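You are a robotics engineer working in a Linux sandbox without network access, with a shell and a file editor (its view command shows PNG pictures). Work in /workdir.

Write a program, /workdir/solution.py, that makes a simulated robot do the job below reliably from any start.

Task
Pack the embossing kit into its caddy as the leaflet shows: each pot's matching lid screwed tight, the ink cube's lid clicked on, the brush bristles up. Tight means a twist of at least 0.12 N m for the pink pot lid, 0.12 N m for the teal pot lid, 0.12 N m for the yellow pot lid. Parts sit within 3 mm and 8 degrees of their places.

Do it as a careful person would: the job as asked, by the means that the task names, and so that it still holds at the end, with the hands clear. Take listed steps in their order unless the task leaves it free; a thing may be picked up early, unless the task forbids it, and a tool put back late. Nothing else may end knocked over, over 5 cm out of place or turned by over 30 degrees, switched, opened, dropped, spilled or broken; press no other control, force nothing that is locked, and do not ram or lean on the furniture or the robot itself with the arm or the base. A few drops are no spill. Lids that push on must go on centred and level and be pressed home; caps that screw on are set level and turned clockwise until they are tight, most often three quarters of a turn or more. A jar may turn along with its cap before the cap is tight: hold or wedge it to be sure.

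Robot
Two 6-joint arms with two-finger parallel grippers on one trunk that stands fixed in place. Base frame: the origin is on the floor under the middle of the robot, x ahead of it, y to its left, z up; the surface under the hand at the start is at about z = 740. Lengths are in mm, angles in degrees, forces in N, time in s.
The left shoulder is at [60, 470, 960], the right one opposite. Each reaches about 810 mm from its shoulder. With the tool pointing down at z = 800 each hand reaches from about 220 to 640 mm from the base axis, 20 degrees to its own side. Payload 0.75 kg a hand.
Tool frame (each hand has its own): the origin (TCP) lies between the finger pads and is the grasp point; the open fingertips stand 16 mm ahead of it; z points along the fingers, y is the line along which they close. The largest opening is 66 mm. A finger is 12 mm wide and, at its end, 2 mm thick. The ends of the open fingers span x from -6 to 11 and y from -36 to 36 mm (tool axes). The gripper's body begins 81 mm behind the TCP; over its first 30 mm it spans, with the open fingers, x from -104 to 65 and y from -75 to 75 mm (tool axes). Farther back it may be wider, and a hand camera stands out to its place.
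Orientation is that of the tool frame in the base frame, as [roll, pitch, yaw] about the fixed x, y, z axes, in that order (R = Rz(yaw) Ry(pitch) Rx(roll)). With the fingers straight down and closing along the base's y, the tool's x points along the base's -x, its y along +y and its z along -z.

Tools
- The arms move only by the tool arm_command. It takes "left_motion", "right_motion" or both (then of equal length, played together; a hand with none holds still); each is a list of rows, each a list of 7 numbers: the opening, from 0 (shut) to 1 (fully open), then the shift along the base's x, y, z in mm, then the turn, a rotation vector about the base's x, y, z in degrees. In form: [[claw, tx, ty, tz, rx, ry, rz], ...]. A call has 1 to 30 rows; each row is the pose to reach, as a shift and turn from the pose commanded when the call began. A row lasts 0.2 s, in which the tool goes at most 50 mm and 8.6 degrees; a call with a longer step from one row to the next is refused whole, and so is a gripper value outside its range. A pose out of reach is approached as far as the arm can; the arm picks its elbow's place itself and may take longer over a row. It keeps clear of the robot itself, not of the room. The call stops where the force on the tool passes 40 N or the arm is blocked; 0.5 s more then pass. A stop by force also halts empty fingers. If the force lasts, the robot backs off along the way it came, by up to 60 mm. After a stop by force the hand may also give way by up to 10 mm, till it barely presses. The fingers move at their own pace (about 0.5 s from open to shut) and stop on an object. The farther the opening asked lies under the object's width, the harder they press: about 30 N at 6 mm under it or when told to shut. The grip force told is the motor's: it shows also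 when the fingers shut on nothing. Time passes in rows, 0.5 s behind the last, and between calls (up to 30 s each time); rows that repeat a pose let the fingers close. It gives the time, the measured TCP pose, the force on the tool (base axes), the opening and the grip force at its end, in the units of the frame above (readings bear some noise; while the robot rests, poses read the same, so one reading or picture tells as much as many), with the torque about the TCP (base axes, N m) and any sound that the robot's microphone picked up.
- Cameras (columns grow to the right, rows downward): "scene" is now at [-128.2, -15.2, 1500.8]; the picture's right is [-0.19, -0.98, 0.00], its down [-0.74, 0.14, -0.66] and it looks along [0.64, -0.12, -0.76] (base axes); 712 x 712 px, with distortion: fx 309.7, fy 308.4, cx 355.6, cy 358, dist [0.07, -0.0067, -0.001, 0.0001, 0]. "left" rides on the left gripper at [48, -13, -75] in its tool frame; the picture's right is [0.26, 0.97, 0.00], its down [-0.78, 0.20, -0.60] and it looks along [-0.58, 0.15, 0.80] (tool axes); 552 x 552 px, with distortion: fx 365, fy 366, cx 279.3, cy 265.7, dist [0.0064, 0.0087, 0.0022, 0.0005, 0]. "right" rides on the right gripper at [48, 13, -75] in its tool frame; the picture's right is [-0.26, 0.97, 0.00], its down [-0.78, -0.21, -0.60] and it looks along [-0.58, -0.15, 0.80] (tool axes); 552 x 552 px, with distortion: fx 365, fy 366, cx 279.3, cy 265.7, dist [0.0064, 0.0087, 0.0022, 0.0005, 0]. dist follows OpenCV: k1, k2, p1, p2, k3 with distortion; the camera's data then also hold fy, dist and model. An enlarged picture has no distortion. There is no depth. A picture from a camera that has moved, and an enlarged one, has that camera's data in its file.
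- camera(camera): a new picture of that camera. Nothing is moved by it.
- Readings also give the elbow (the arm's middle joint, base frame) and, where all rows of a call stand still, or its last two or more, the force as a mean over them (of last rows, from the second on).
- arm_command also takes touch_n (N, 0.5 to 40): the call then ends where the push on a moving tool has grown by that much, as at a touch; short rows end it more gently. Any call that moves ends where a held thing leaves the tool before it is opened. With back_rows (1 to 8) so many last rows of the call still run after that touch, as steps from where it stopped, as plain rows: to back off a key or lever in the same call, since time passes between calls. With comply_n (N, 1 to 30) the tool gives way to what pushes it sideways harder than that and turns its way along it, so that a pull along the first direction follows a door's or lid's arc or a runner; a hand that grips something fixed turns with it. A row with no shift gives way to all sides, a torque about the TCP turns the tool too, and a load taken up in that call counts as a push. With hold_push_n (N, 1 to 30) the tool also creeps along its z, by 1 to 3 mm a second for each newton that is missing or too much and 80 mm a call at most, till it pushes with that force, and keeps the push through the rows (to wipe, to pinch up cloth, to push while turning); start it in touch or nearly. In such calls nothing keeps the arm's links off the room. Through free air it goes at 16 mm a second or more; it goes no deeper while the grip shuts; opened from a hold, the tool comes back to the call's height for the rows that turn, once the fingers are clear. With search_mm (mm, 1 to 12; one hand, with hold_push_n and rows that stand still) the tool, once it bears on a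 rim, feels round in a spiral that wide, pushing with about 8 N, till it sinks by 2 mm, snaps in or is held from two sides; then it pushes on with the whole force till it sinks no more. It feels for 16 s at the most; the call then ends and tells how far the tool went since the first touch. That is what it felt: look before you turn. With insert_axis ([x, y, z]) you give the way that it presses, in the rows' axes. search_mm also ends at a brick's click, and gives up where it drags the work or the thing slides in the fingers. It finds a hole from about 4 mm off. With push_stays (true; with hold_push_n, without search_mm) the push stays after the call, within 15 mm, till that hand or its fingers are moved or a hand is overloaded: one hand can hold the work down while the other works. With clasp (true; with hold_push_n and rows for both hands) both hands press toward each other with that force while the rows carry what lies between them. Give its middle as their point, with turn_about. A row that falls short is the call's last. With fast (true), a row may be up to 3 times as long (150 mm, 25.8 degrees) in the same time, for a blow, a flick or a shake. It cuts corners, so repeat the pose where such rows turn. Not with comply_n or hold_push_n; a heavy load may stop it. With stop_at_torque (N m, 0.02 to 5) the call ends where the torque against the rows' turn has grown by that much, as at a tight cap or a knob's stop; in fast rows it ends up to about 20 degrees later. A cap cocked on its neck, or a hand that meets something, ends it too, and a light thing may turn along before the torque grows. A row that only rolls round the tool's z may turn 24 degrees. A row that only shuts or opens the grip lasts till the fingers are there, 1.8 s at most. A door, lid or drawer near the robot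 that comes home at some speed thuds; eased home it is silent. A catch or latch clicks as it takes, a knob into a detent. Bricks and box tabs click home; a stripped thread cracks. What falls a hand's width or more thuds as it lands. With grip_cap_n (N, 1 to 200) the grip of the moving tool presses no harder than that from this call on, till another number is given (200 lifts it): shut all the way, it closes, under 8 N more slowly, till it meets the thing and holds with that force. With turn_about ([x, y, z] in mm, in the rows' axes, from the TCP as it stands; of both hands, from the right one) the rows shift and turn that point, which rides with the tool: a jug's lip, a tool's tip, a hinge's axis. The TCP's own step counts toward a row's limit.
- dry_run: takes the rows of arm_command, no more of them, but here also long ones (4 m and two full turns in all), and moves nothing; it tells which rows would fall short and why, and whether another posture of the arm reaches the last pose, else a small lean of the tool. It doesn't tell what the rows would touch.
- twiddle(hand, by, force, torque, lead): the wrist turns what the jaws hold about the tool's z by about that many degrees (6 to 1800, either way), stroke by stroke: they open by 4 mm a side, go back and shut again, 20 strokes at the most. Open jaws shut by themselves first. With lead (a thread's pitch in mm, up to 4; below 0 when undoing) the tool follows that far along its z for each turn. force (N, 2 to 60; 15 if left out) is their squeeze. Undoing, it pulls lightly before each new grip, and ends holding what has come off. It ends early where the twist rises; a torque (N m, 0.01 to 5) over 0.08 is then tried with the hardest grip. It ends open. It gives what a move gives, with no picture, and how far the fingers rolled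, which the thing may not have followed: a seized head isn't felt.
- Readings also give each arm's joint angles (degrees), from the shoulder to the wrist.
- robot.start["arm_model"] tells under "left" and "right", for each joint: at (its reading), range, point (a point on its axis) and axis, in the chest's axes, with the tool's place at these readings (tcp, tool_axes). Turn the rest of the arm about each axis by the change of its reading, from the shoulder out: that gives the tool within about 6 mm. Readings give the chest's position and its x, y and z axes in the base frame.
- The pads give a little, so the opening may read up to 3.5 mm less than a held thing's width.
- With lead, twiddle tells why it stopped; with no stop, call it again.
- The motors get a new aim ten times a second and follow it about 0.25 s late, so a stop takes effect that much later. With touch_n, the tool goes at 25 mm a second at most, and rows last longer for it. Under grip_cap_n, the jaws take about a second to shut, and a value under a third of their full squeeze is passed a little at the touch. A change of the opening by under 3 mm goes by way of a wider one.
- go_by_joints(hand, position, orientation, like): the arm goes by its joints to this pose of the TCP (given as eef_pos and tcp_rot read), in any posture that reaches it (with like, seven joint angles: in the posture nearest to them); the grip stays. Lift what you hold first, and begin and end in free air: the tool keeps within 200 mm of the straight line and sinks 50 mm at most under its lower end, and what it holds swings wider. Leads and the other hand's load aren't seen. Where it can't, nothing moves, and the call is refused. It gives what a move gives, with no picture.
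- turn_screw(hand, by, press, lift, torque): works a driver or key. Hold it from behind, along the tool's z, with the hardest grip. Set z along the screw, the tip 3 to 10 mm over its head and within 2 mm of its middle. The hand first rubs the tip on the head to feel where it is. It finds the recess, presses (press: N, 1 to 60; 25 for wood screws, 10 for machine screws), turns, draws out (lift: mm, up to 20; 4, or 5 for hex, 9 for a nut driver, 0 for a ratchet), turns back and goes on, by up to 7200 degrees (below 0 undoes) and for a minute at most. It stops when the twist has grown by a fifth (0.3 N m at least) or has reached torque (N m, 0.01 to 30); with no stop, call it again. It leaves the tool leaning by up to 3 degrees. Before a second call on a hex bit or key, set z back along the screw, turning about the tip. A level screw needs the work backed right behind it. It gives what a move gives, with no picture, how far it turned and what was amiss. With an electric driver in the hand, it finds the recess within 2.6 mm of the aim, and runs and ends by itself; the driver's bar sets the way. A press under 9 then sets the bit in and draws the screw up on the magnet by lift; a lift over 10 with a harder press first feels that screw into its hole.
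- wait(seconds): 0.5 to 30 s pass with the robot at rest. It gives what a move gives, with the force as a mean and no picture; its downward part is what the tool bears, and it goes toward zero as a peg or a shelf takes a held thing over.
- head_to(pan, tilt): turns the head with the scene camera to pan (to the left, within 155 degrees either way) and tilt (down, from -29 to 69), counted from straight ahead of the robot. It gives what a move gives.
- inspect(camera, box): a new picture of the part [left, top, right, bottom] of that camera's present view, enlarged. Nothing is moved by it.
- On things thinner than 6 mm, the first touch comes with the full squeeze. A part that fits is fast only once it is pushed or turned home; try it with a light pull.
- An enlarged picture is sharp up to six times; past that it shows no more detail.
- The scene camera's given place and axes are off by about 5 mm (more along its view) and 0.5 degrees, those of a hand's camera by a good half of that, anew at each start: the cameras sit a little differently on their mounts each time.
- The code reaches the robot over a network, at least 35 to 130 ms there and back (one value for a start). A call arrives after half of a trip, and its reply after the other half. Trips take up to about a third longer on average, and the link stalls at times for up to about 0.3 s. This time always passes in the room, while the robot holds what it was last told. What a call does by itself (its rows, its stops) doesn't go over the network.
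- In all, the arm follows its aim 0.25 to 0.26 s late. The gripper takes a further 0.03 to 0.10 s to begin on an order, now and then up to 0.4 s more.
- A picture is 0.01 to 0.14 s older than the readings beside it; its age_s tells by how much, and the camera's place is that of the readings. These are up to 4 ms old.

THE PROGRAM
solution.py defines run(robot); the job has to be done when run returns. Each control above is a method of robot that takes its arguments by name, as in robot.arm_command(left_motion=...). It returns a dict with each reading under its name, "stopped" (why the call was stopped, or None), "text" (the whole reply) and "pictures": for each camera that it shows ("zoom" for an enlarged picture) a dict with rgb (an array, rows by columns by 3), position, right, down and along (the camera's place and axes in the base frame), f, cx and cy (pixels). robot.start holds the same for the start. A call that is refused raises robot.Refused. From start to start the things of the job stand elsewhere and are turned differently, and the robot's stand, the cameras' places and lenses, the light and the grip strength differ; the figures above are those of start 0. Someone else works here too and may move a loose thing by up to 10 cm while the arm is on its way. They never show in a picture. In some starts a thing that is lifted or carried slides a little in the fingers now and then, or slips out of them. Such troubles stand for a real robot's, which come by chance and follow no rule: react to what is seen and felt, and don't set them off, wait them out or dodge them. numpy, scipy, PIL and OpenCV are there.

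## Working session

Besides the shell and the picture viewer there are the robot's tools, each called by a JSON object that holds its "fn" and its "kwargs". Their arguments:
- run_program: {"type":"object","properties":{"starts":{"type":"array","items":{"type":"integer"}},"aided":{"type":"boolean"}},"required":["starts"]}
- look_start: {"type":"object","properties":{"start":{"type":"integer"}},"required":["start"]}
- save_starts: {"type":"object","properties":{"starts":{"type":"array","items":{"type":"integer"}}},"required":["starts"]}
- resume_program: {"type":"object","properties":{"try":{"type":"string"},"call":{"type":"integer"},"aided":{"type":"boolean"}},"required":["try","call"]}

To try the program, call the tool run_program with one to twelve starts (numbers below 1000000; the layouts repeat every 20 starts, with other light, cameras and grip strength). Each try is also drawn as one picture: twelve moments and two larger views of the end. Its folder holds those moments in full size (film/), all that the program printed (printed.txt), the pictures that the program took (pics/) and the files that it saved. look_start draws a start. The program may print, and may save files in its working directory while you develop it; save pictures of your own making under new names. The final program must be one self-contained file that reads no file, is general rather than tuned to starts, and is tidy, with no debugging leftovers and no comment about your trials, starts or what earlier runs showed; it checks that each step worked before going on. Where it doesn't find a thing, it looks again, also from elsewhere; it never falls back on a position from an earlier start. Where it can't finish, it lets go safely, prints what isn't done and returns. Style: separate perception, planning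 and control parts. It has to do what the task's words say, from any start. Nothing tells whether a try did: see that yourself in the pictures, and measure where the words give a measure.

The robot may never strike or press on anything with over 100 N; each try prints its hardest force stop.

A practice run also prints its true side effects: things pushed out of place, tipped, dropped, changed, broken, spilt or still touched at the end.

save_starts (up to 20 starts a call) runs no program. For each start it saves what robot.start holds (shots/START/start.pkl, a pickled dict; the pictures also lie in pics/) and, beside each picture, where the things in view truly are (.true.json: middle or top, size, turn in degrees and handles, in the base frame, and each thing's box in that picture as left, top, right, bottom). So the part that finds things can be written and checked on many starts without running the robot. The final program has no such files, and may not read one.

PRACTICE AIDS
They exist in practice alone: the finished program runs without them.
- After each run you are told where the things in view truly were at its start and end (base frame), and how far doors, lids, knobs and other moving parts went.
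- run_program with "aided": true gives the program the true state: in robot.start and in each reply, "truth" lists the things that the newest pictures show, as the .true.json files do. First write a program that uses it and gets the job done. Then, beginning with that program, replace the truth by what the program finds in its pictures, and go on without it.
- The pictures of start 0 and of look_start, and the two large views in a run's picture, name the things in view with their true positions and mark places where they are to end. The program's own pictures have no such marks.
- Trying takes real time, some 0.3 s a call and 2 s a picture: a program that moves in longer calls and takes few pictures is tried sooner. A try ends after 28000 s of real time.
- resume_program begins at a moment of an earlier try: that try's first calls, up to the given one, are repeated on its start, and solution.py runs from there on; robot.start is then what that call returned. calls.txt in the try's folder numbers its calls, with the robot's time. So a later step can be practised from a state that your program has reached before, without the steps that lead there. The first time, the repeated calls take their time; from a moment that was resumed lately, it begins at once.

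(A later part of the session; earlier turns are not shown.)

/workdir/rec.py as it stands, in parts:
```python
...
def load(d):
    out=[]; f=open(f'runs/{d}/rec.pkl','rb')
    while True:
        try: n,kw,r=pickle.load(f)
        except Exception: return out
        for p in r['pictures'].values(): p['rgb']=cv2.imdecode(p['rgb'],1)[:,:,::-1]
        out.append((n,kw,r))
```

```bash
cd /workdir && cat src/f_hand.py src/g_plan.py
```

```text
class HandCamera:
    """Measures the things near a hand, and by the caddy and the fingers where that hand truly is."""

    def __init__(self, robot, world, model):
        self.robot, self.world, self.model = robot, world, model
        self.gains, self.sightings = [], []
        self.view = self.joints = self.gap = None

    @property
    def tool(self):
        return self.model.tool(self.joints)

    def look(self, gap):
        side = self.model.side
        picture = self.robot.camera(camera=side)["pictures"][side]
        self.joints, self.gap = self.model.chain.solve(pose_of_camera(picture) @ inverse(self.model.mount)), gap
        self.view = View(picture, self.model.camera(self.joints), np.median(self.gains, 0) if self.gains else 1)

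    def clear_view(self, *clouds):
        """The last view without the fingers and without other clouds of points in the tool frame."""
        fingers = [finger_corners(self.gap, side, 70) for side in (1, -1)]
        return self.view.without([apply(self.tool, points) for points in (*fingers, *clouds)], 3)

    def measure(self, thing, load=None):
        """Bring the pose of a thing in the last view up to date."""
        world, view = self.world, self.clear_view(*([load.cage] if load else []))
        if thing is world.caddy:
            fit = fit_thing(view, thing, thing.frame, world.besides(thing, world.board), 6,
                            spread_of([5, 5, 1], [0.3, 0.3, 2]))
        else:
            fit = best_fit(world, view, thing, [thing.frame], 10)
        if fit.support < 0.5 or fit.likeness < 0:
            raise Setback(f"the {thing.name} is not where it was")
        world.move(thing, fit.frame)

    def grasp_on(self, load):
        """The tool's pose in the frame of the part that it holds, as the last view shows it."""
        view, expected = self.clear_view().placed(inverse(self.tool) @ self.view.frame), inverse(load.grasp)
        fits = [fit_thing(view, load.part, about(PADS, Y * pivot) @ expected, [], 7, BETWEEN_FINGERS)
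                for pivot in (0, -12, 12, -25, 25)]
        fit = max(fits, key=lambda fit: fit.support + 0.03 * (fit is fits[0]))
        if fit.support < 0.45:
            raise Setback(f"the {load.part.name} is not to be made out in the hand")
        return inverse(fuse(fit.frame, fit.spread, squared_up(fit.frame, load.part), BETWEEN_FINGERS))

    def calibrate(self):
        """Improve the arm's model by the fingers and the caddy in the last view; tells whether both were seen."""
        view, caddy = self.view, self.world.caddy
        edges = finger_edges(self.gap, apply(inverse(self.tool), view.eye))
        fingers = fit_edges(view, lambda _: edges, best_shifted(view, [self.tool], edges, 36), self.tool,
                            spread_of(5, 0.05), 6)
        if fingers.support < 0.5:
            return False
        self.learn(fingers.frame, fingers.spread + spread_of(0.2, 20), self.model.tool)
        rolls = [nudged(caddy.frame, np.r_[0, 0, 0, roll * view.frame[:3, 2]]) for roll in (-10, -5, 5, 10)]
        seen = fit_thing(self.clear_view(), caddy, caddy.frame, self.world.besides(caddy, self.world.board), 50,
                         spread_of(40, 10), rolls)
        if seen.support < 0.7:
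            return False
        self.learn(seen.frame, seen.spread, lambda _: caddy.frame)
        self.gains.append(view.gain * balance_on_board(self.clear_view(), self.world))
        return True

    def learn(self, seen, spread, truth):
        """Fit the model's errors to all sightings, with one more of a frame whose true pose is known."""
        model = self.model
        weights = np.linalg.inv(np.linalg.cholesky(spread))
        self.sightings.append((self.joints, inverse(self.view.frame) @ seen, weights, truth))

        def misfit(errors):
            model.errors = errors * model.ERROR_SIZES
            return np.r_[errors, self.misses().ravel()]

        misfit(least_squares(misfit, model.errors / model.ERROR_SIZES, loss="soft_l1", f_scale=3, max_nfev=40).x)
        self.view = self.view.placed(model.camera(self.joints))

    def misses(self):
        """How far each sighting is from what the model makes of it, in standard deviations."""
        return np.array([weights @ step_between(self.model.camera(q) @ seen, truth(q))
                         for q, seen, weights, truth in self.sightings])


PADS = np.array([3.4, 0, 10])
BETWEEN_FINGERS = spread_of([6, 0.5, 6], [1, 12, 1])


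def squared_up(frame, part):
    """The pose in the tool frame that a part takes when the fingers close on it."""
    across = max([*frame[:3, :2].T, *-frame[:3, :2].T], key=lambda axis: axis[1])
    if part.round:
        across = unit(Y - frame[1, 2] * frame[:3, 2])
    return nudged(frame, np.r_[-frame[1, 3] * Y, np.degrees(np.cross(across, Y))])


# ---------------------------------------------------------------- planning

# Joint ranges that keep clear of the stops, the stretched elbow and the straight wrist.
LOWEST, HIGHEST = np.array([-170, -60, 27, -100, 19, -168]), np.array([170, 68, 150, 100, 120, 168])
DOWNWARD = np.diag([-1.0, 1, -1])
MOST_TILT = 62
SLACK = 13          # how much wider than a part the fingers open
BERTH = 10          # the room that is kept on the way


class Hold(NamedTuple):
    """A way to hold a part: with which arm, and the tool's pose in the part's frame."""
    part: Part
    reach: "Reach"
    grasp: np.ndarray
    cost: float = 0.0

    @property
    def cage(self):
        return apply(inverse(self.grasp), self.part.cage)


def grasp_at(part, pitch):
    """The tool's pose in a part's frame when it holds the part at a slant."""
    slant = np.radians(pitch)
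    tip = np.array([PADS[0] + 3 * np.clip(2 * np.sin(slant), -1, 1), 0, FINGERTIP])
    pinch = tip - part.bite * np.array([np.sin(slant), 0, max(abs(np.cos(slant)), 0.75)])
    return pose(part.grip, turn(-Y * pitch) @ DOWNWARD) @ pose(-pinch)


def way_up(tool):
    """The steepest direction in which the open fingers slide off what is between them."""
    return unit(Z - tool[2, 1] * tool[:3, 1])


def raised(tool, height):
    return nudged(tool, way_up(tool) * height)


class Reach:
    """What one arm can get at, and by which way."""

    def __init__(self, world, model):
        self.world, self.model = world, model
        self.parked = model.joints(pose(model.chain.shoulder + [200, 0, 60], DOWNWARD))

    def balls(self, gap, load=None):
        """Centres and radii of balls that cover the hand, in the tool frame."""
        balls = [(*corner, 0.8 + length / 15) for length in (0, 10, 22, 35, 50, 70) for side in (1, -1)
                 for corner in finger_corners(gap, side, length)[4:]]
        balls += [(x, y, -101, 30) for x in (-15, 15) for y in (-55, 0, 55)]
        balls += [(52, self.model.mount[1, 3], -82, 24), (-82, 0, -105, 38), (-50, 0, -125, 33),
                  (0, 0, -140, 53), (0, 0, -200, 53)]
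        return np.array(balls + ([(*point, 2) for point in load.cage[::6]] if load else []))

    def room(self, tools, balls, *ignored):
        """The free distance round each ball at each pose of the tool."""
        return self.world.distance([apply(tool, balls[:, :3]) for tool in tools], *ignored) - balls[:, 3]

    def strain(self, tool):
        """How awkward a pose of the tool is for the arm; infinite if it can't be taken."""
        tilt = 180 - lean(tool)
        if tilt > MOST_TILT:
            return np.inf
        q = self.model.joints(tool)
        margins = np.minimum(q - LOWEST, HIGHEST - q)
        if margins.min() < 0:
            return np.inf
        return (tilt / 45) ** 2 + 1.5 * np.exp(-margins / [5, 2, 6, 8, 7, 8]).sum() + np.sum((q[[3, 5]] / 250) ** 2)

    def postures(self, tools, part, give):
        """The cost of each pose at a part, and that pose raised by up to so much until the hand is clear."""
        balls, rises = self.balls(part.width + SLACK), np.arange(0, give + 0.1, 0.75)
        for tool in tools:
            cost = self.strain(tool)
            if cost < np.inf:
                room = self.room([raised(tool, rise) for rise in (*rises, give + 4, 25)], balls, part)
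                clear = room[:-2].min(1) > 0
                rise = rises[np.argmax(clear)]
                cost += rise / 6 + np.exp(-room[-2:].min() / 2.5) if clear.any() else np.inf
                tool = raised(tool, rise)
            yield cost, tool

    def posture(self, hold, frame, give, near=None):
        """The cost and the tool's pose of the best way to hold a part in a pose, preferably near another."""
        options = self.postures([frame @ like @ hold.grasp for like in hold.part.likes], hold.part, give)
        if near is not None:
            options = [(cost + np.linalg.norm(step_between(near, tool)[3:]) / 15, tool) for cost, tool in options]
        return min(options, key=lambda option: option[0])

    def joints(self, tool):
        return np.clip(self.model.joints(tool), LOWEST - 3, HIGHEST + 1)

    def path(self, start, goal, gap, load=None, berth=BERTH):
        """Joint angles that lead up, across and down again, no higher than is needed."""
        ends, balls = [self.model.tool(start), self.model.tool(goal)], self.balls(gap, load)
        for level in min(end[2, 3] for end in ends) + np.arange(0, 330, 12):
            up, down = ([q, *(self.joints(raised(end, rise)) for rise in np.arange(level - end[2, 3], 0.1, -12)[::-1])]
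                        for q, end in zip((start, goal), ends))
            across = np.linspace(up[-1], down[-1], int(np.abs((down[-1] - up[-1]) / [1, 1, 2, 3, 3, 6]).max()) + 2)
            if self.room(map(self.model.tool, across), balls).min() > berth:
                return np.array([*up, *across, *down[::-1]])
        raise Setback(f"the {self.model.side} hand has no free way")

    def viewpoint(self, tool, point, gap, load=None):
        """Joint angles at which the hand, turned as in a pose, sees a point past its fingers and its load."""
        ahead, distance = (20, 110) if load else (2, 55)
        for more in range(0, 150, 10):
            q = self.joints(pose(point, tool[:3, :3]) @ pose([-ahead, 0, -distance - more]))
            if self.room([self.model.tool(q)], self.balls(gap, load)).min() > BERTH + 4:
                return q
        raise Setback(f"the {self.model.side} hand has no place to look from")

    def lookouts(self, point, distance):
        """Joint angles from which the camera sees a point, each as unlike those before it as can be."""
        aiming = pose(-Z * distance, turn(-X * 14)) @ inverse(self.model.mount)
        tools = [pose(point, turn(Z * bearing) @ turn(Y * slant) @ DOWNWARD @ turn(Z * roll)) @ aiming
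                 for bearing, slant, roll in grid(range(0, 360, 30), (5, 25, 45), range(0, 360, 30))]
        tools = sorted((tool for tool in tools if self.strain(tool) < 2), key=self.strain)
        rooms = self.room(tools, self.balls(OPENING)).min(1) if tools else []
        options = np.array([self.joints(tool) for tool, room in zip(tools, rooms) if room > 45])
        unlike = np.full(len(options), np.inf)
        for _ in options:
            q = options[np.argmax(unlike)]
            unlike = np.minimum(unlike, np.linalg.norm((options - q) * [2, 2, 1, 1, 1, 0.6], axis=1))
            yield q

    def strokes(self, lid):
        """Per slant of the hand: the merit, first pose and angle of its longest clockwise turn of a lid."""
        for pitch in (0, -10, 10, -20, 20, 30, 40, 50):
            tools = [lid.frame @ pose(rotation=turn(-Z * yaw)) @ grasp_at(lid, pitch) for yaw in range(0, 360, 5)]
            free = np.array([cost < np.inf for cost, _ in self.postures(tools, lid, 0)])
            joints = np.array([self.model.joints(tool) for tool in tools])
            steps = np.roll(joints, -1, 0) - joints
            # The shoulder must not rise in a stroke: its friction would upset the pressure on the lid.
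            smooth = free & np.roll(free, -1) & (np.abs(steps).max(1) < 15) & (steps[:, 1] > -0.15)
            runs = [np.argmin(np.roll(smooth, -first)) for first in range(len(tools))]
            angle = 5 * max(runs) - 10
            spare = max(angle - 240, 0) // 10
            if angle >= 15:
                yield min(angle, 100) - 1.2 * abs(pitch), tools[(np.argmax(runs) + 1 + spare) % 72], min(angle, 240)


TAKING, LEAVING = 3, 6      # how far above its best height a part may be gripped, and let go


def all_holds(part, reaches):
    return [Hold(part, reach, grasp_at(part, pitch), min(((pitch - part.pitch) / (25 if part.pitch else 90)) ** 2, 3))
            for reach in reaches for pitch in range(-180, 180, 10)]


def usable(holds, frame, give):
    """Those holds that also work with the part in this pose, the cheapest first."""
    holds = [hold._replace(cost=hold.cost + hold.reach.posture(hold, frame, give)[0]) for hold in holds]
    return sorted((hold for hold in holds if hold.cost < np.inf), key=lambda hold: hold.cost)


def free_spots(world, part, reaches, count):
    """Bare spots of the board that lie well for some arms."""
    spots = apply(world.board.frame, grid(range(-110, 111, 20), range(-320, 321, 20), [world.board.height / 2]))
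    room = world.distance(spots + Z * 10, world.board, part, table=False)
    span = np.array([np.linalg.norm((spots - reach.model.chain.shoulder)[:, :2], axis=1) for reach in reaches])
    merit = np.where(room > part.radius + 12, room - np.abs(span - 480).max(0) / 3, -np.inf)
    for _ in range(count):
        best = spots[np.argmax(merit)]
        if merit.max() > -np.inf:
            yield best
        merit[np.linalg.norm(spots - best, axis=1) < 50] = -np.inf


def route(world, reaches, holds, direct=True):
    """The best of some holds, and where to set the part down on its way; None if it goes straight to its place."""
    part, place = holds[0].part, world.place_of(holds[0].part)
    moves = [(hold.cost, hold, None) for hold in usable(holds, place, LEAVING)[:1] if direct]
    if moves and moves[0][0] < 4:
        return moves[0][1:]
    onward = usable(all_holds(part, reaches), place, LEAVING)
    spots = [*free_spots(world, part, [holds[0].reach, onward[0].reach], 5)] if onward else []
    upright = [part.resting(spot, turn(Z * yaw)) for spot in spots for yaw in range(0, 1 if part.round else 90, 30)]
    lying = [part.resting(spot, turn(Z * yaw) @ turn(Y * 90)) for spot in spots[:3] for yaw in range(0, 360, 30)]
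    if part is world.brush:
        upright = world.sockets(part)[1:]
    for rests in (upright, lying):
        for rest in rests:
            for arrival in usable(holds, rest, LEAVING)[:1]:
                moves += [(arrival.cost + hold.cost + 2, arrival, rest) for hold in usable(onward, rest, TAKING)[:1]]
        if moves:
            return min(moves, key=lambda move: move[0])[1:]
        onward += [hold for rest in upright[:2] for hold in usable(all_holds(part, reaches), rest, LEAVING)]
    raise Setback(f"the {part.name} can't be brought to its place")
```

```bash
cd /workdir && cat src/h_arm.py src/i_job.py; cat dev.py ed.py rec.py tl.py
```

```text
# ---------------------------------------------------------------- control: one arm

STIFFNESS = np.array([43, 265, 227, 78, 37, 10.4])          # of the joints' servos, N m per radian
WRIST, SHOULDER_AND_WRIST = [3, 4, 5], [1, 3, 4, 5]


class Arm:
    """Moves one arm along joint paths, allowing for the lag of its soft joints."""

    def __init__(self, robot, side):
        self.robot, self.side, self.reply = robot, side, robot.start
        self.model = ArmModel(robot.start, side)
        self.opening = OPENING
        self.command, self.anchored = self.joints, False
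        self.heard = ""

    def reading(self, name):
        return np.array(self.reply[f"{self.side}_{name}"])

    @property
    def joints(self):
        return self.model.chain.solve(pose_read(self.reply, self.side))

    @property
    def tool(self):
        return self.model.tool(self.joints)

    @property
    def gap(self):
        return float(self.reading("finger_gap"))

    def lag(self, q, way):
        """By how much the command leads each joint while that moves the given way."""
        reach = np.linalg.norm((self.model.chain.links(q)[1][3] - self.model.chain.shoulder)[:2])
        return np.where(way > 0, [0.1, -0.45, -0.1, 0.08, 0.05, 0.1],
                        [-0.1, -0.0044 * reach, -0.65, -0.08, -0.05, -0.1])

    def anchor(self):
        """Make the commanded pose known again, by commanding the present one outright."""
        self.command, self.anchored = self.joints + self.lag(self.joints, np.ones(6)), True
        goal = self.model.chain.forward(self.command)
        self.reply = self.robot.go_by_joints(
            hand=self.side, position=goal[:3, 3].tolist(), like=self.reading("joint angles").tolist(),
            orientation=Rotation.from_matrix(goal[:3, :3]).as_euler("xyz", degrees=True).tolist())

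    def send(self, steps):
        rows = [[min(self.opening / OPENING, 1.0), *map(float, step)] for step in steps]
        self.reply = self.robot.arm_command(**{f"{self.side}_motion": rows})
        self.heard += " ".join(line for line in self.reply["text"].splitlines() if line.startswith("heard"))

    def play(self, commands, rest=1):
        """Command these joint angles one after the other."""
        aims = [self.model.chain.forward(self.command)]
        for command in commands:
            step = step_between(aims[-1], self.model.chain.forward(command))
            count = int(max(np.linalg.norm(step[:3]) / 48, np.linalg.norm(step[3:]) / 8.3)) + 1
            aims += [nudged(aims[-1], step * (i + 1) / count) for i in range(count)]
        aims += aims[-1:] * rest
        for first in range(0, len(aims) - 1, 30):
            self.send([step_between(aims[first], aim) for aim in aims[first + 1:first + 31]])
            if self.reply["stopped"] or "out of reach" in self.reply["text"]:
                self.command, self.anchored = self.joints, False
                raise Setback(self.reply["stopped"] or f"the {self.side} arm fell short")
        self.command = commands[-1]

    def follow(self, path, rest=1):
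        """Move along joint angles."""
        start = last = self.joints
        lag, commands = self.command - start, []
        for q in path:
            way = q - last
            moving, wanted = np.abs(way) > 0.05, self.lag(q, way)
            lag = np.where(moving & ((np.abs(q - start) > 1.5) | ((wanted - lag) * way > 0)), wanted, lag)
            last = np.where(moving, q, last)
            commands.append(q + lag)
        self.play(commands, rest)

    def travel(self, path):
        """Move along joint angles at an even pace, easing in and out, and come to rest."""
        tools = [self.model.tool(q) for q in path]
        steps = np.array([step_between(a, b) for a, b in zip(tools, tools[1:])])
        rows = np.maximum(np.linalg.norm(steps[:, :3], axis=1) / 22, np.linalg.norm(steps[:, 3:], axis=1) / 5)
        rows = np.r_[0, np.cumsum(rows + 1e-6)]
        marks = rows[-1] * np.sin(np.linspace(0, np.pi / 2, int(rows[-1]) + 5)[1:]) ** 2
        self.follow(np.array([np.interp(marks, rows, angles) for angles in path.T]).T, rest=2)

    def glide(self, point, shift, pace, joints=SHOULDER_AND_WRIST, facing=None):
        """Shift a point of the tool a short way, leaving the joints that stick most at rest."""
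        start = self.joints
        goal = self.model.joints_for_shift(start, point, shift, joints, facing)
        self.follow(np.linspace(start, goal, int(np.linalg.norm(shift) / pace) + 2)[1:])

    def home_in(self, goal, point, tolerance):
        """Bring a point of the tool onto the line through its goal, with the wrist alone."""
        way = way_up(goal)
        for _ in range(7):
            miss = apply(goal, point) - apply(self.tool, point)
            miss -= (miss @ way) * way
            if np.linalg.norm(miss) < tolerance:
                return
            swing = self.tool[:3, 2]
            self.glide(point, miss - way * (miss @ swing) / (way @ swing), 10, WRIST, goal)
        if np.linalg.norm(miss) > 1.5:
            raise Setback(f"the {self.side} hand does not get to its place")

    def lower(self, goal, point, height=0.0):
        """Let a point of the tool down to some height above its goal; tells how far above that it ends."""
        way, aim = way_up(goal), apply(raised(goal, height), point)
        for _ in range(2):
            miss = aim - apply(self.tool, point)
            if -miss @ way > 0.5:
                self.glide(point, miss, 4, facing=goal)
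            left = (apply(self.tool, point) - aim) @ way
            if left > 3:
                break
        return left

    def grip(self, opening):
        self.opening = opening
        self.play([self.command], rest=4)

    def press(self, point, force, path=()):
        """Press down with a point of the tool by leading the soft joints, perhaps along joint angles."""
        path, commands = [self.joints, *path], []
        for q in path:
            torque = -force * np.degrees(self.model.chain.slopes(q, point)[2]) / 1000
            commands.append(q + self.lag(q, path[-1] - path[0] + 1.5) + np.degrees(torque / STIFFNESS))
        self.play([(self.command + commands[0]) / 2, *commands], rest=2)


# ---------------------------------------------------------------- control: what a hand does

THREAD_PITCH = 3.0


class Hand:
    """Takes, sets down and fastens parts, guided by its own camera."""

    def __init__(self, robot, world, side):
        self.world, self.arm = world, Arm(robot, side)
        self.camera, self.reach = HandCamera(robot, world, self.arm.model), Reach(world, self.arm.model)
        self.load = self.origin = None
        self.calibrated = False

    def go(self, joints):
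        arm, berth = self.arm, BERTH if self.calibrated else 35
        if not arm.anchored:
            arm.anchor()
        arm.travel(self.reach.path(arm.joints, joints, max(arm.gap, arm.opening), self.load, berth))

    def park(self):
        self.arm.opening = OPENING
        if np.abs(self.arm.joints - self.reach.parked).max() > 8:
            self.go(self.reach.parked)

    def look(self):
        """Take a picture, and see in it how the load lies in the fingers by now."""
        self.camera.look(self.arm.gap)
        if self.load:
            self.check_grip(self.load.part)
            self.load = self.load._replace(grasp=self.camera.grasp_on(self.load), cost=0.0)

    def grips(self, part):
        return -5 < self.arm.gap - part.width < 2.5

    def check_grip(self, part):
        if not self.grips(part):
            raise Setback(f"the {part.name} is not between the fingers")

    def calibrate(self):
        """Look at the caddy in several postures, to learn how the readings differ from the truth."""
        self.camera.sightings, seen = [], 0
        for joints in itertools.islice(self.reach.lookouts(self.world.caddy.frame[:3, 3], 280), 12):
            self.go(joints)
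            self.look()
            seen += self.camera.calibrate()
            if seen == 6:
                break
        if seen < 4 or np.abs(self.camera.misses()).max() > 12:
            raise Setback(f"the {self.arm.side} hand's views of the caddy don't agree")
        self.calibrated = True

    def inspect(self, thing, tool, point):
        """Measure a thing from nearby, with the hand turned as it will be there."""
        self.go(self.reach.viewpoint(tool, point, self.arm.gap, self.load))
        self.look()
        self.camera.measure(thing, self.load)

    def posture(self, hold, frame, give, near=None):
        cost, tool = self.reach.posture(hold, frame, give, near)
        if cost == np.inf:
            raise Setback(f"the hand has no room at the {hold.part.name}")
        return tool

    def close_on(self, part, goal):
        """Bring the fingers down on both sides of a part and grip it."""
        arm, point = self.arm, apply(inverse(goal) @ part.frame, part.grip)
        arm.opening = part.width + SLACK
        self.go(self.reach.joints(raised(goal, 14)))
        arm.home_in(goal, point, 0.8)
        if arm.lower(goal, point) > 4:
            raise Setback(f"the fingers don't get down beside the {part.name}")
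        arm.grip(0)
        self.check_grip(part)

    def let_go(self, part):
        self.load = None
        self.arm.grip(part.width + SLACK)
        self.arm.glide(PADS, way_up(self.arm.tool) * 20, 6)

    def pick(self, hold):
        part, arm = hold.part, self.arm
        goal = self.posture(hold, part.frame, TAKING)
        self.inspect(part, goal, apply(part.frame, part.grip))
        if self.world.sits(part):
            return
        self.close_on(part, self.posture(hold, part.frame, TAKING, goal))
        self.load = hold._replace(grasp=inverse(squared_up(inverse(arm.tool) @ part.frame, part)))
        part.frame, part.loose = None, part.under is not None
        arm.glide(PADS, Z * 24, 5)
        self.origin = arm.joints
        self.look()

    def hover(self, rest, goal, height):
        """Hold the load above a pose, however it has slid in the fingers; tells the tool's pose down there."""
        for _ in range(4):
            grasp = self.load.grasp
            goal = self.posture(self.load, rest, LEAVING, goal)
            self.go(self.reach.joints(raised(goal, height)))
            self.look()
            if np.linalg.norm(step_between(grasp, self.load.grasp)) < 3:
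                return goal @ inverse(grasp) @ self.load.grasp
        raise Setback(f"the {self.load.part.name} keeps sliding in the fingers")

    def put(self, rest=None):
        """Set the load down in a pose, or else in its place, which is measured first."""
        world, arm, part = self.world, self.arm, self.load.part
        goal = self.posture(self.load, world.place_of(part) if rest is None else rest, LEAVING)
        if rest is None:
            self.inspect(part.under or world.caddy, goal, apply(world.place_of(part), part.foot + Z * part.entry))
            rest = part.under.frame @ pose(part.place - part.under.place) if part.under else world.place_of(part)
        goal = self.hover(rest, goal, part.entry + 10)
        foot = apply(inverse(self.load.grasp), part.foot)
        arm.lower(goal, foot, part.entry + 4)
        arm.home_in(goal, foot, 0.35)
        arm.heard = ""
        if arm.lower(goal, foot, part.entry - 6) < 3:
            arm.lower(goal, foot)
        if part.loose or (arm.tool - goal)[2, 3] > 1.5:
            arm.press(foot, 4)
            arm.press(foot, 0)
        if (arm.tool - goal)[2, 3] > part.entry - 3:
            raise Setback(f"the {part.name} does not go in")
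        part.frame = rest
        self.let_go(part)

    def click_on(self, lid, hold):
        """Press the ink cube's lid home."""
        goal = self.posture(hold, lid.frame, 0)
        self.inspect(lid, goal, lid.frame[:3, 3])
        self.close_on(lid, self.posture(hold, lid.frame, 0, goal))
        self.arm.press(PADS, 12)
        self.arm.press(PADS, 0)
        self.let_go(lid)
        if not any(sound in self.arm.heard for sound in ("snap", "click")):
            raise Setback(f"the {lid.name} has not clicked")
        lid.loose = False

    def twist(self, lid, angle, force):
        """Turn a gripped lid clockwise while pressing on it; tells the torque that is read at the end."""
        arm, start, axis = self.arm, self.arm.tool, lid.frame[:3, 3]
        tools = [nudged(about(axis, -Z * share) @ start, -Z * THREAD_PITCH * share / 360)
                 for share in np.linspace(0, angle, int(angle / 7) + 2)[1:]]
        arm.press(apply(inverse(start), axis), force, map(self.reach.joints, tools))
        self.check_grip(lid)
        return (arm.reading("moment") + np.cross(arm.tool[:3, 3] - axis, arm.reading("ft_force")) / 1000)[2]

    def screw_on(self, lid, first, stroke):
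        """Screw a lid tight, stroke by stroke. The pressure on it keeps the pot from turning along."""
        turned, grasp = 0, nudged(first, -lid.frame[:3, 3])
        while turned < 640:
            self.inspect(lid, first, lid.frame[:3, 3])
            if not self.world.sits(lid):
                raise Setback(f"the {lid.name} is askew")
            self.close_on(lid, nudged(grasp, lid.frame[:3, 3]))
            count = int(np.ceil(stroke / 60))
            for _ in range(count):
                force = 6 if turned < 330 else min(13, 0.55 * self.arm.reading("gripper_force"))
                self.twist(lid, stroke / count, force)
                turned += stroke / count
            self.arm.press(PADS, 0)
            self.let_go(lid)
        lid.loose = False

    def recover(self):
        """Get clear of whatever the hand is at, keeping a load that is still well held."""
        arm = self.arm
        if self.load and not self.grips(self.load.part):
            self.load = None
        if not self.load and arm.opening == 0:
            arm.press(PADS, 0)
            arm.grip(min(arm.gap + SLACK, OPENING))
        if self.reach.room([arm.tool], self.reach.balls(arm.gap, self.load)).min() < BERTH:
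            arm.glide(PADS, way_up(arm.tool) * 25, 6)


# ---------------------------------------------------------------- control: the job

class Job:
    """Packs part after part, in the leaflet's order, with a new look at the table before each step."""

    MOST_STEPS = 12     # for one part

    def __init__(self, robot):
        self.robot, self.world = robot, World()
        self.head = HeadCamera(robot, self.world)
        self.hands = [Hand(robot, self.world, side) for side in ("left", "right")]
        self.hand_of = {hand.reach: hand for hand in self.hands}
        self.steps = Counter()

    def undone(self):
        return [part for part in self.world.parts if part.loose or not self.world.sits(part)]

    def next_part(self):
        undone = self.undone()
        return next((part for part in undone if self.steps[part] < self.MOST_STEPS and part.under not in undone), None)

    def take_stock(self):
        for hand in self.hands:
            hand.park()
        if self.world.board.frame is None:
            self.head.look_round()
        self.head.survey()

    def hunt(self, part):
        """Look for a part with the hands' cameras, from all round the board."""
        for x, y in grid((0, 170, -170), (0, 250, -250, 450, -450)):
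            point = self.world.board.frame[:3, 3] + [x, y, 0]
            hand, other = self.hands[::1 if point[1] > 0 else -1]
            for joints in itertools.islice(hand.reach.lookouts(point, 350), 1):
                other.park()
                hand.go(joints)
                hand.look()
                part.frame = find(self.world, hand.camera.clear_view(), part)
                if part.frame is not None:
                    return hand.park()
        self.steps[part] += self.MOST_STEPS // 2
        raise Setback(f"the {part.name} is nowhere to be seen")

    def carry(self, part):
        """Bring a part to its place, or to a spot from where the next move can."""
        holds = usable(all_holds(part, self.hand_of), part.frame, TAKING)
        if not holds:
            raise Setback(f"no hand can get at the {part.name}")
        hold, rest = route(self.world, self.hand_of, holds)
        hand = self.hand_of[hold.reach]
        hand.pick(hold)
        if hand.load:
            hand.put(rest)

    def carry_on(self, hand):
        """Try again to set down a load; after two tries it is put aside, to be gripped afresh."""
        self.steps[hand] += 1
        if self.steps[hand] > 4:
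            return hand.put_back()
        hand.go(hand.origin)
        self.head.find_caddy(self.head.look_closely())
        hand.look()
        hand.put(route(self.world, self.hand_of, [hand.load], self.steps[hand] <= 2)[1])

    def fasten(self, lid):
        if lid.round:
            strokes = [(*stroke, hand) for hand in self.hands for stroke in hand.reach.strokes(lid)]
            for _, first, angle, hand in sorted(strokes, key=lambda stroke: -stroke[0]):
                return hand.screw_on(lid, first, angle)
        else:
            for hold in usable(all_holds(lid, self.hand_of), lid.frame, 0):
                return self.hand_of[hold.reach].click_on(lid, hold)
        raise Setback(f"no hand can fasten the {lid.name}")

    def step(self):
        """Do the next thing there is to do; tells whether there was one."""
        for hand in self.hands:
            hand.recover()
            if hand.load:
                self.carry_on(hand)
                return True
            self.steps[hand] = 0
        self.take_stock()
        for hand in self.hands:
            if not hand.calibrated:
                hand.calibrate()
                return True
        part = self.next_part()
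        if part:
            self.steps[part] += 1
            if part.frame is None:
                self.hunt(part)
            if not self.world.sits(part):
                self.carry(part)
            elif part.loose:
                self.fasten(part)
        return part is not None

    def run(self):
        for _ in range(100):
            try:
                if not self.step():
                    break
            except (Setback, self.robot.Refused) as setback:
                print(f"Setback: {setback}")
        undone = ", ".join(part.name for part in self.undone())
        print(f"Not done: {undone}." if undone else "The kit is packed.")


def run(robot):
    Job(robot).run()


# ======== development harness (not part of the final program)
import pickle, time as _time
np.set_printoptions(precision=2,suppress=True,linewidth=200)
LOG=open('log.txt','w')
def log(*a): print(*a,file=LOG,flush=True)
class Rec:
    def __init__(s,robot):
        s.r=robot; s.start=robot.start; s.Refused=robot.Refused; s.n=0; s.truth={}; s.f=open('rec.pkl','wb'); s.clock=0; s.note('start',{},robot.start)
    def note(s,name,kw,r):
        for t in r.get('truth',[]): s.truth[t['name']]=t
        s.clock=r.get('clock',s.clock)
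        d=dict(r); d['pictures']={k:dict(p,rgb=cv2.imencode('.jpg',p['rgb'][:,:,::-1],[1,97,cv2.IMWRITE_JPEG_SAMPLING_FACTOR,0x111111])[1]) for k,p in r.get('pictures',{}).items()}
        pickle.dump((name,kw,d),s.f); s.f.flush()
        extra=[l for l in r['text'].split('\n') if not l.startswith(('stops so','clock','left_','right_','chest','head','left joints','right joints'))]
        if name in('arm_command','go_by_joints') and extra: log('   >>',s.n,extra)
    def __getattr__(s,name):
        def call(**kw):
            s.n+=1; r=getattr(s.r,name)(**kw); s.note(name,kw,r); return r
        return call
def sub(f,a,b):
    f='src/'+f; s=open(f).read(); assert s.count(a)==1,(f,a,s.count(a)); open(f,'w').write(s.replace(a,b))
def cut(f,a,b,new):
    f='src/'+f; s=open(f).read(); assert s.count(a)==1,(f,a,s.count(a)); i=s.index(a); j=len(s) if b is None else s.index(b,i+1); open(f,'w').write(s[:i]+new+s[j:])
import pickle,cv2,numpy as np
def load(d):
    out=[]; f=open(f'runs/{d}/rec.pkl','rb')
    while True:
        try: n,kw,r=pickle.load(f)
        except Exception: return out
        for p in r['pictures'].values(): p['rgb']=cv2.imdecode(p['rgb'],1)[:,:,::-1]
        out.append((n,kw,r))
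import glob,time,sys,pickle
for _f in sorted(glob.glob('src/*.py')): exec(compile(open(_f).read(),_f,'exec'))
from rec import load
np.set_printoptions(precision=2,suppress=True,linewidth=200)
TN={'caddy':'kit caddy','board':'embossing kit project board','leaflet':'embossing kit leaflet','basket':'shirt basket','brush stand':'brush stand','brush':'dusting brush','ink cube':'mini ink cube','ink cube lid':'ink cube lid'}
for c in POWDERS: TN[c+' pot']=c+' powder pot'; TN[c+' lid']=c+' pot lid'
def canvas(view,s=1): return cv2.resize(np.clip(view.rgb,0,255).astype('u1')[:,:,::-1].copy(),None,fx=s,fy=s,interpolation=cv2.INTER_CUBIC)
def draw(view,thing,frame,im,others=(),col=(0,255,0),s=1,r=10):
    e=in_view(view,frame,thing.edges(apply(inverse(frame),view.eye)),others)
    for u in view.pixels(apply(frame,e[:,:3])): cv2.circle(im,tuple(((u+.5)*s*16-8).astype(int).tolist()),r,col,-1,cv2.LINE_AA,4)
PAL=np.array([[0,0,255],[180,60,230],[150,150,0],[0,220,255],[0,0,0],[255,255,255],[150,150,150],[20,40,90],[50,80,200],[110,160,200],[140,110,70],[0,80,0]],'u1')
```

```bash
cd /workdir; ls runs | tail -20; OMP_NUM_THREADS=1 python -c "
from rec import load
r=load('014_start0')
print(r[0][2]['truth'])
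print(r[1][2]['text'])
"
```

```text
002_start0
003_start0
004_start13
004_start4
005_start13
005_start4
006_start4
007_start13
008_start13
009_start13
010_start13
011_start13
012_start13
013_start13
014_start0
014_start1
014_start3
014_start5
014_start7
014_start9
[{'name': 'kit caddy', 'centre': [472.0, -134.0, 760.0], 'size': [216.0, 130.0, 22.0], 'yaw': 99.0, 'tilt': 0, 'foot_top_z': [749.0, 771.0]}, {'name': 'pink powder pot', 'centre': [307.0, 110.0, 773.0], 'size': [40.0, 40.0, 48.0], 'yaw': -56.0, 'tilt': 0, 'foot_top_z': [749.0, 797.0]}, {'name': 'teal powder pot', 'centre': [303.0, -217.0, 773.0], 'size': [40.0, 40.0, 48.0], 'yaw': -38.0, 'tilt': 0, 'foot_top_z': [749.0, 797.0]}, {'name': 'yellow powder pot', 'centre': [448.0, 270.0, 760.0], 'size': [40.0, 40.0, 48.0], 'yaw': 178.0, 'tilt': 90, 'foot_top_z': [736.0, 784.0]}, {'name': 'mini ink cube', 'centre': [299.0, -58.0, 763.0], 'size': [40.0, 40.0, 29.0], 'yaw': -96.0, 'tilt': 0, 'foot_top_z': [749.0, 778.0]}, {'name': 'dusting brush', 'centre': [419.0, -449.0, 803.0], 'size': [18.0, 18.0, 99.0], 'yaw': 90.0, 'tilt': 0, 'foot_top_z': [754.0, 853.0]}, {'name': 'pink pot lid', 'centre': [359.0, -332.0, 755.0], 'size': [43.0, 43.0, 12.0], 'yaw': 106.0, 'tilt': 0, 'foot_top_z': [749.0, 761.0]}, {'name': 'teal pot lid', 'centre': [488.0, -438.0, 755.0], 'size': [43.0, 43.0, 12.0], 'yaw': 179.0, 'tilt': 0, 'foot_top_z': [749.0, 761.0]}, {'name': 'yellow pot lid', 'centre': [495.0, 22.0, 755.0], 'size': [43.0, 43.0, 12.0], 'yaw': -12.0, 'tilt': 0, 'foot_top_z': [749.0, 761.0]}, {'name': 'ink cube lid', 'centre': [341.0, -436.0, 755.0], 'size': [41.0, 41.0, 12.0], 'yaw': 53.0, 'tilt': 0, 'foot_top_z': [749.0, 761.0]}, {'name': 'embossing kit project board', 'centre': [404.0, -134.0, 744.0], 'size': [720.0, 300.0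, 9.0], 'yaw': -90.0, 'tilt': 0, 'foot_top_z': [740.0, 749.0]}, {'name': 'brush stand', 'centre': [419.0, -449.0, 760.0], 'size': [48.0, 48.0, 22.0], 'yaw': -90.0, 'tilt': 0, 'foot_top_z': [749.0, 771.0]}, {'name': 'embossing kit leaflet', 'centre': [704.0, -85.0, 873.0], 'size': [420.0, 193.0, 265.0], 'yaw': -85.0, 'tilt': 0, 'foot_top_z': [740.0, 1005.0]}, {'name': 'teal t-shirt', 'centre': [609.0, -628.0, 776.0], 'corners': [[492.0, -675.0, 752.0], [574.0, -727.0, 746.0], [709.0, -557.0, 748.0], [660.0, -527.0, 748.0]], 'top_z': 855.0, 'own_corners': [[605.0, -549.0, 745.0], [613.0, -621.0, 745.0], [511.0, -677.0, 745.0], [686.0, -573.0, 745.0]], 'lies_open': 0.2, 'neck': [586.0, -712.0, 749.0]}]
clock: 0.8
left_eef_pos: [349.5, 56.2, 964.1]
left_tcp_rot: [179.3, -0.5, 179.9]
left_ft_force: [3.2, -5.8, 4.9]
left_moment: [0.2, 0.17, 0.03]
left_finger_gap: 66.1
left_gripper_force: 0.1
left_joint angles: [55.0, 31.8, 0.0, 62.0, 0.0, 87.0, 54.9]
left_elbow: [182.1, 300.6, 1183.8]
right_eef_pos: [387.1, -349.4, 1045.5]
right_tcp_rot: [-179.8, -0.4, -179.9]
right_ft_force: [1.9, 0.3, 1.5]
right_moment: [0.04, 0.15, 0.01]
right_finger_gap: 66.3
right_gripper_force: 0.1
right_joint angles: [20.3, -1.7, 0.0, 94.8, 0.0, 87.4, 20.2]
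right_elbow: [107.9, -452.3, 1262.7]
chest position: [0.1, -0.0, 960.0]
chest axes: [[1.0, 0.0, 0.0], [0.0, 1.0, 0.0], [0.0, 0.0, 1.0]]
head pan, tilt: [-10.9, 49.0]
```

```bash
cd /workdir && df -h . | tail -1; du -sh runs; ls -la runs/014_start0 runs/014_start0/pics; cat runs/014_start0/calls.txt; ls runs/013_start13/pics | head -20
```

```text
/dev/vda        252G  2.0G   80G   3% /
316M	runs
runs/014_start0:
total 1804
drwxr-xr-x  4 agent agent    4096 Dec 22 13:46 .
drwxr-xr-x 22 agent agent    4096 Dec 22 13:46 ..
-rw-r--r--  1 agent agent     235 Jan  1  1970 calls.txt
drwxr-xr-x  2 agent agent    4096 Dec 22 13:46 film
-rw-r--r--  1 agent agent  648515 Jan  1  1970 film.png
-rw-r--r--  1 agent agent     388 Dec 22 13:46 log.txt
drwxr-xr-x  2 agent agent    4096 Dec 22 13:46 pics
-rw-r--r--  1 agent agent      32 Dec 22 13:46 printed.txt
-rw-r--r--  1 agent agent 1144976 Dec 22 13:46 rec.pkl
-rw-r--r--  1 agent agent   20473 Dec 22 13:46 solution.py

runs/014_start0/pics:
total 3664
drwxr-xr-x 2 agent agent   4096 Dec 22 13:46 .
drwxr-xr-x 4 agent agent   4096 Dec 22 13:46 ..
-rw-r--r-- 1 agent agent    269 Jan  1  1970 000_left.json
-rw-r--r-- 1 agent agent 361422 Jan  1  1970 000_left.png
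-rw-r--r-- 1 agent agent    276 Jan  1  1970 000_right.json
-rw-r--r-- 1 agent agent 371764 Jan  1  1970 000_right.png
-rw-r--r-- 1 agent agent    274 Jan  1  1970 000_scene.json
-rw-r--r-- 1 agent agent 578800 Jan  1  1970 000_scene.png
-rw-r--r-- 1 agent agent    274 Jan  1  1970 011_scene.json
-rw-r--r-- 1 agent agent 570916 Jan  1  1970 011_scene.png
-rw-r--r-- 1 agent agent    198 Jan  1  1970 012_zoom.json
-rw-r--r-- 1 agent agent 558208 Jan  1  1970 012_zoom.png
-rw-r--r-- 1 agent agent    199 Jan  1  1970 013_zoom.json
-rw-r--r-- 1 agent agent 636522 Jan  1  1970 013_zoom.png
-rw-r--r-- 1 agent agent    199 Jan  1  1970 014_zoom.json
-rw-r--r-- 1 agent agent 618988 Jan  1  1970 014_zoom.png
1 0.8 s go_by_joints
2 4.4 s arm_command
3 6.3 s arm_command
4 8.3 s arm_command
5 9.0 s go_by_joints
6 11.2 s arm_command
7 13.2 s arm_command
8 15.5 s arm_command
9 15.6 s camera
10 15.7 s inspect
11 15.7 s inspect
12 15.8 s inspect
161_left.json
161_left.png
165_left.json
165_left.png
179_left.json
179_left.png
190_right.json
190_right.png
193_right.json
193_right.png
211_right.json
211_right.png
216_right.json
216_right.png
217_zoom.json
217_zoom.png
220_right.json
220_right.png
223_right.json
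223_right.png
```

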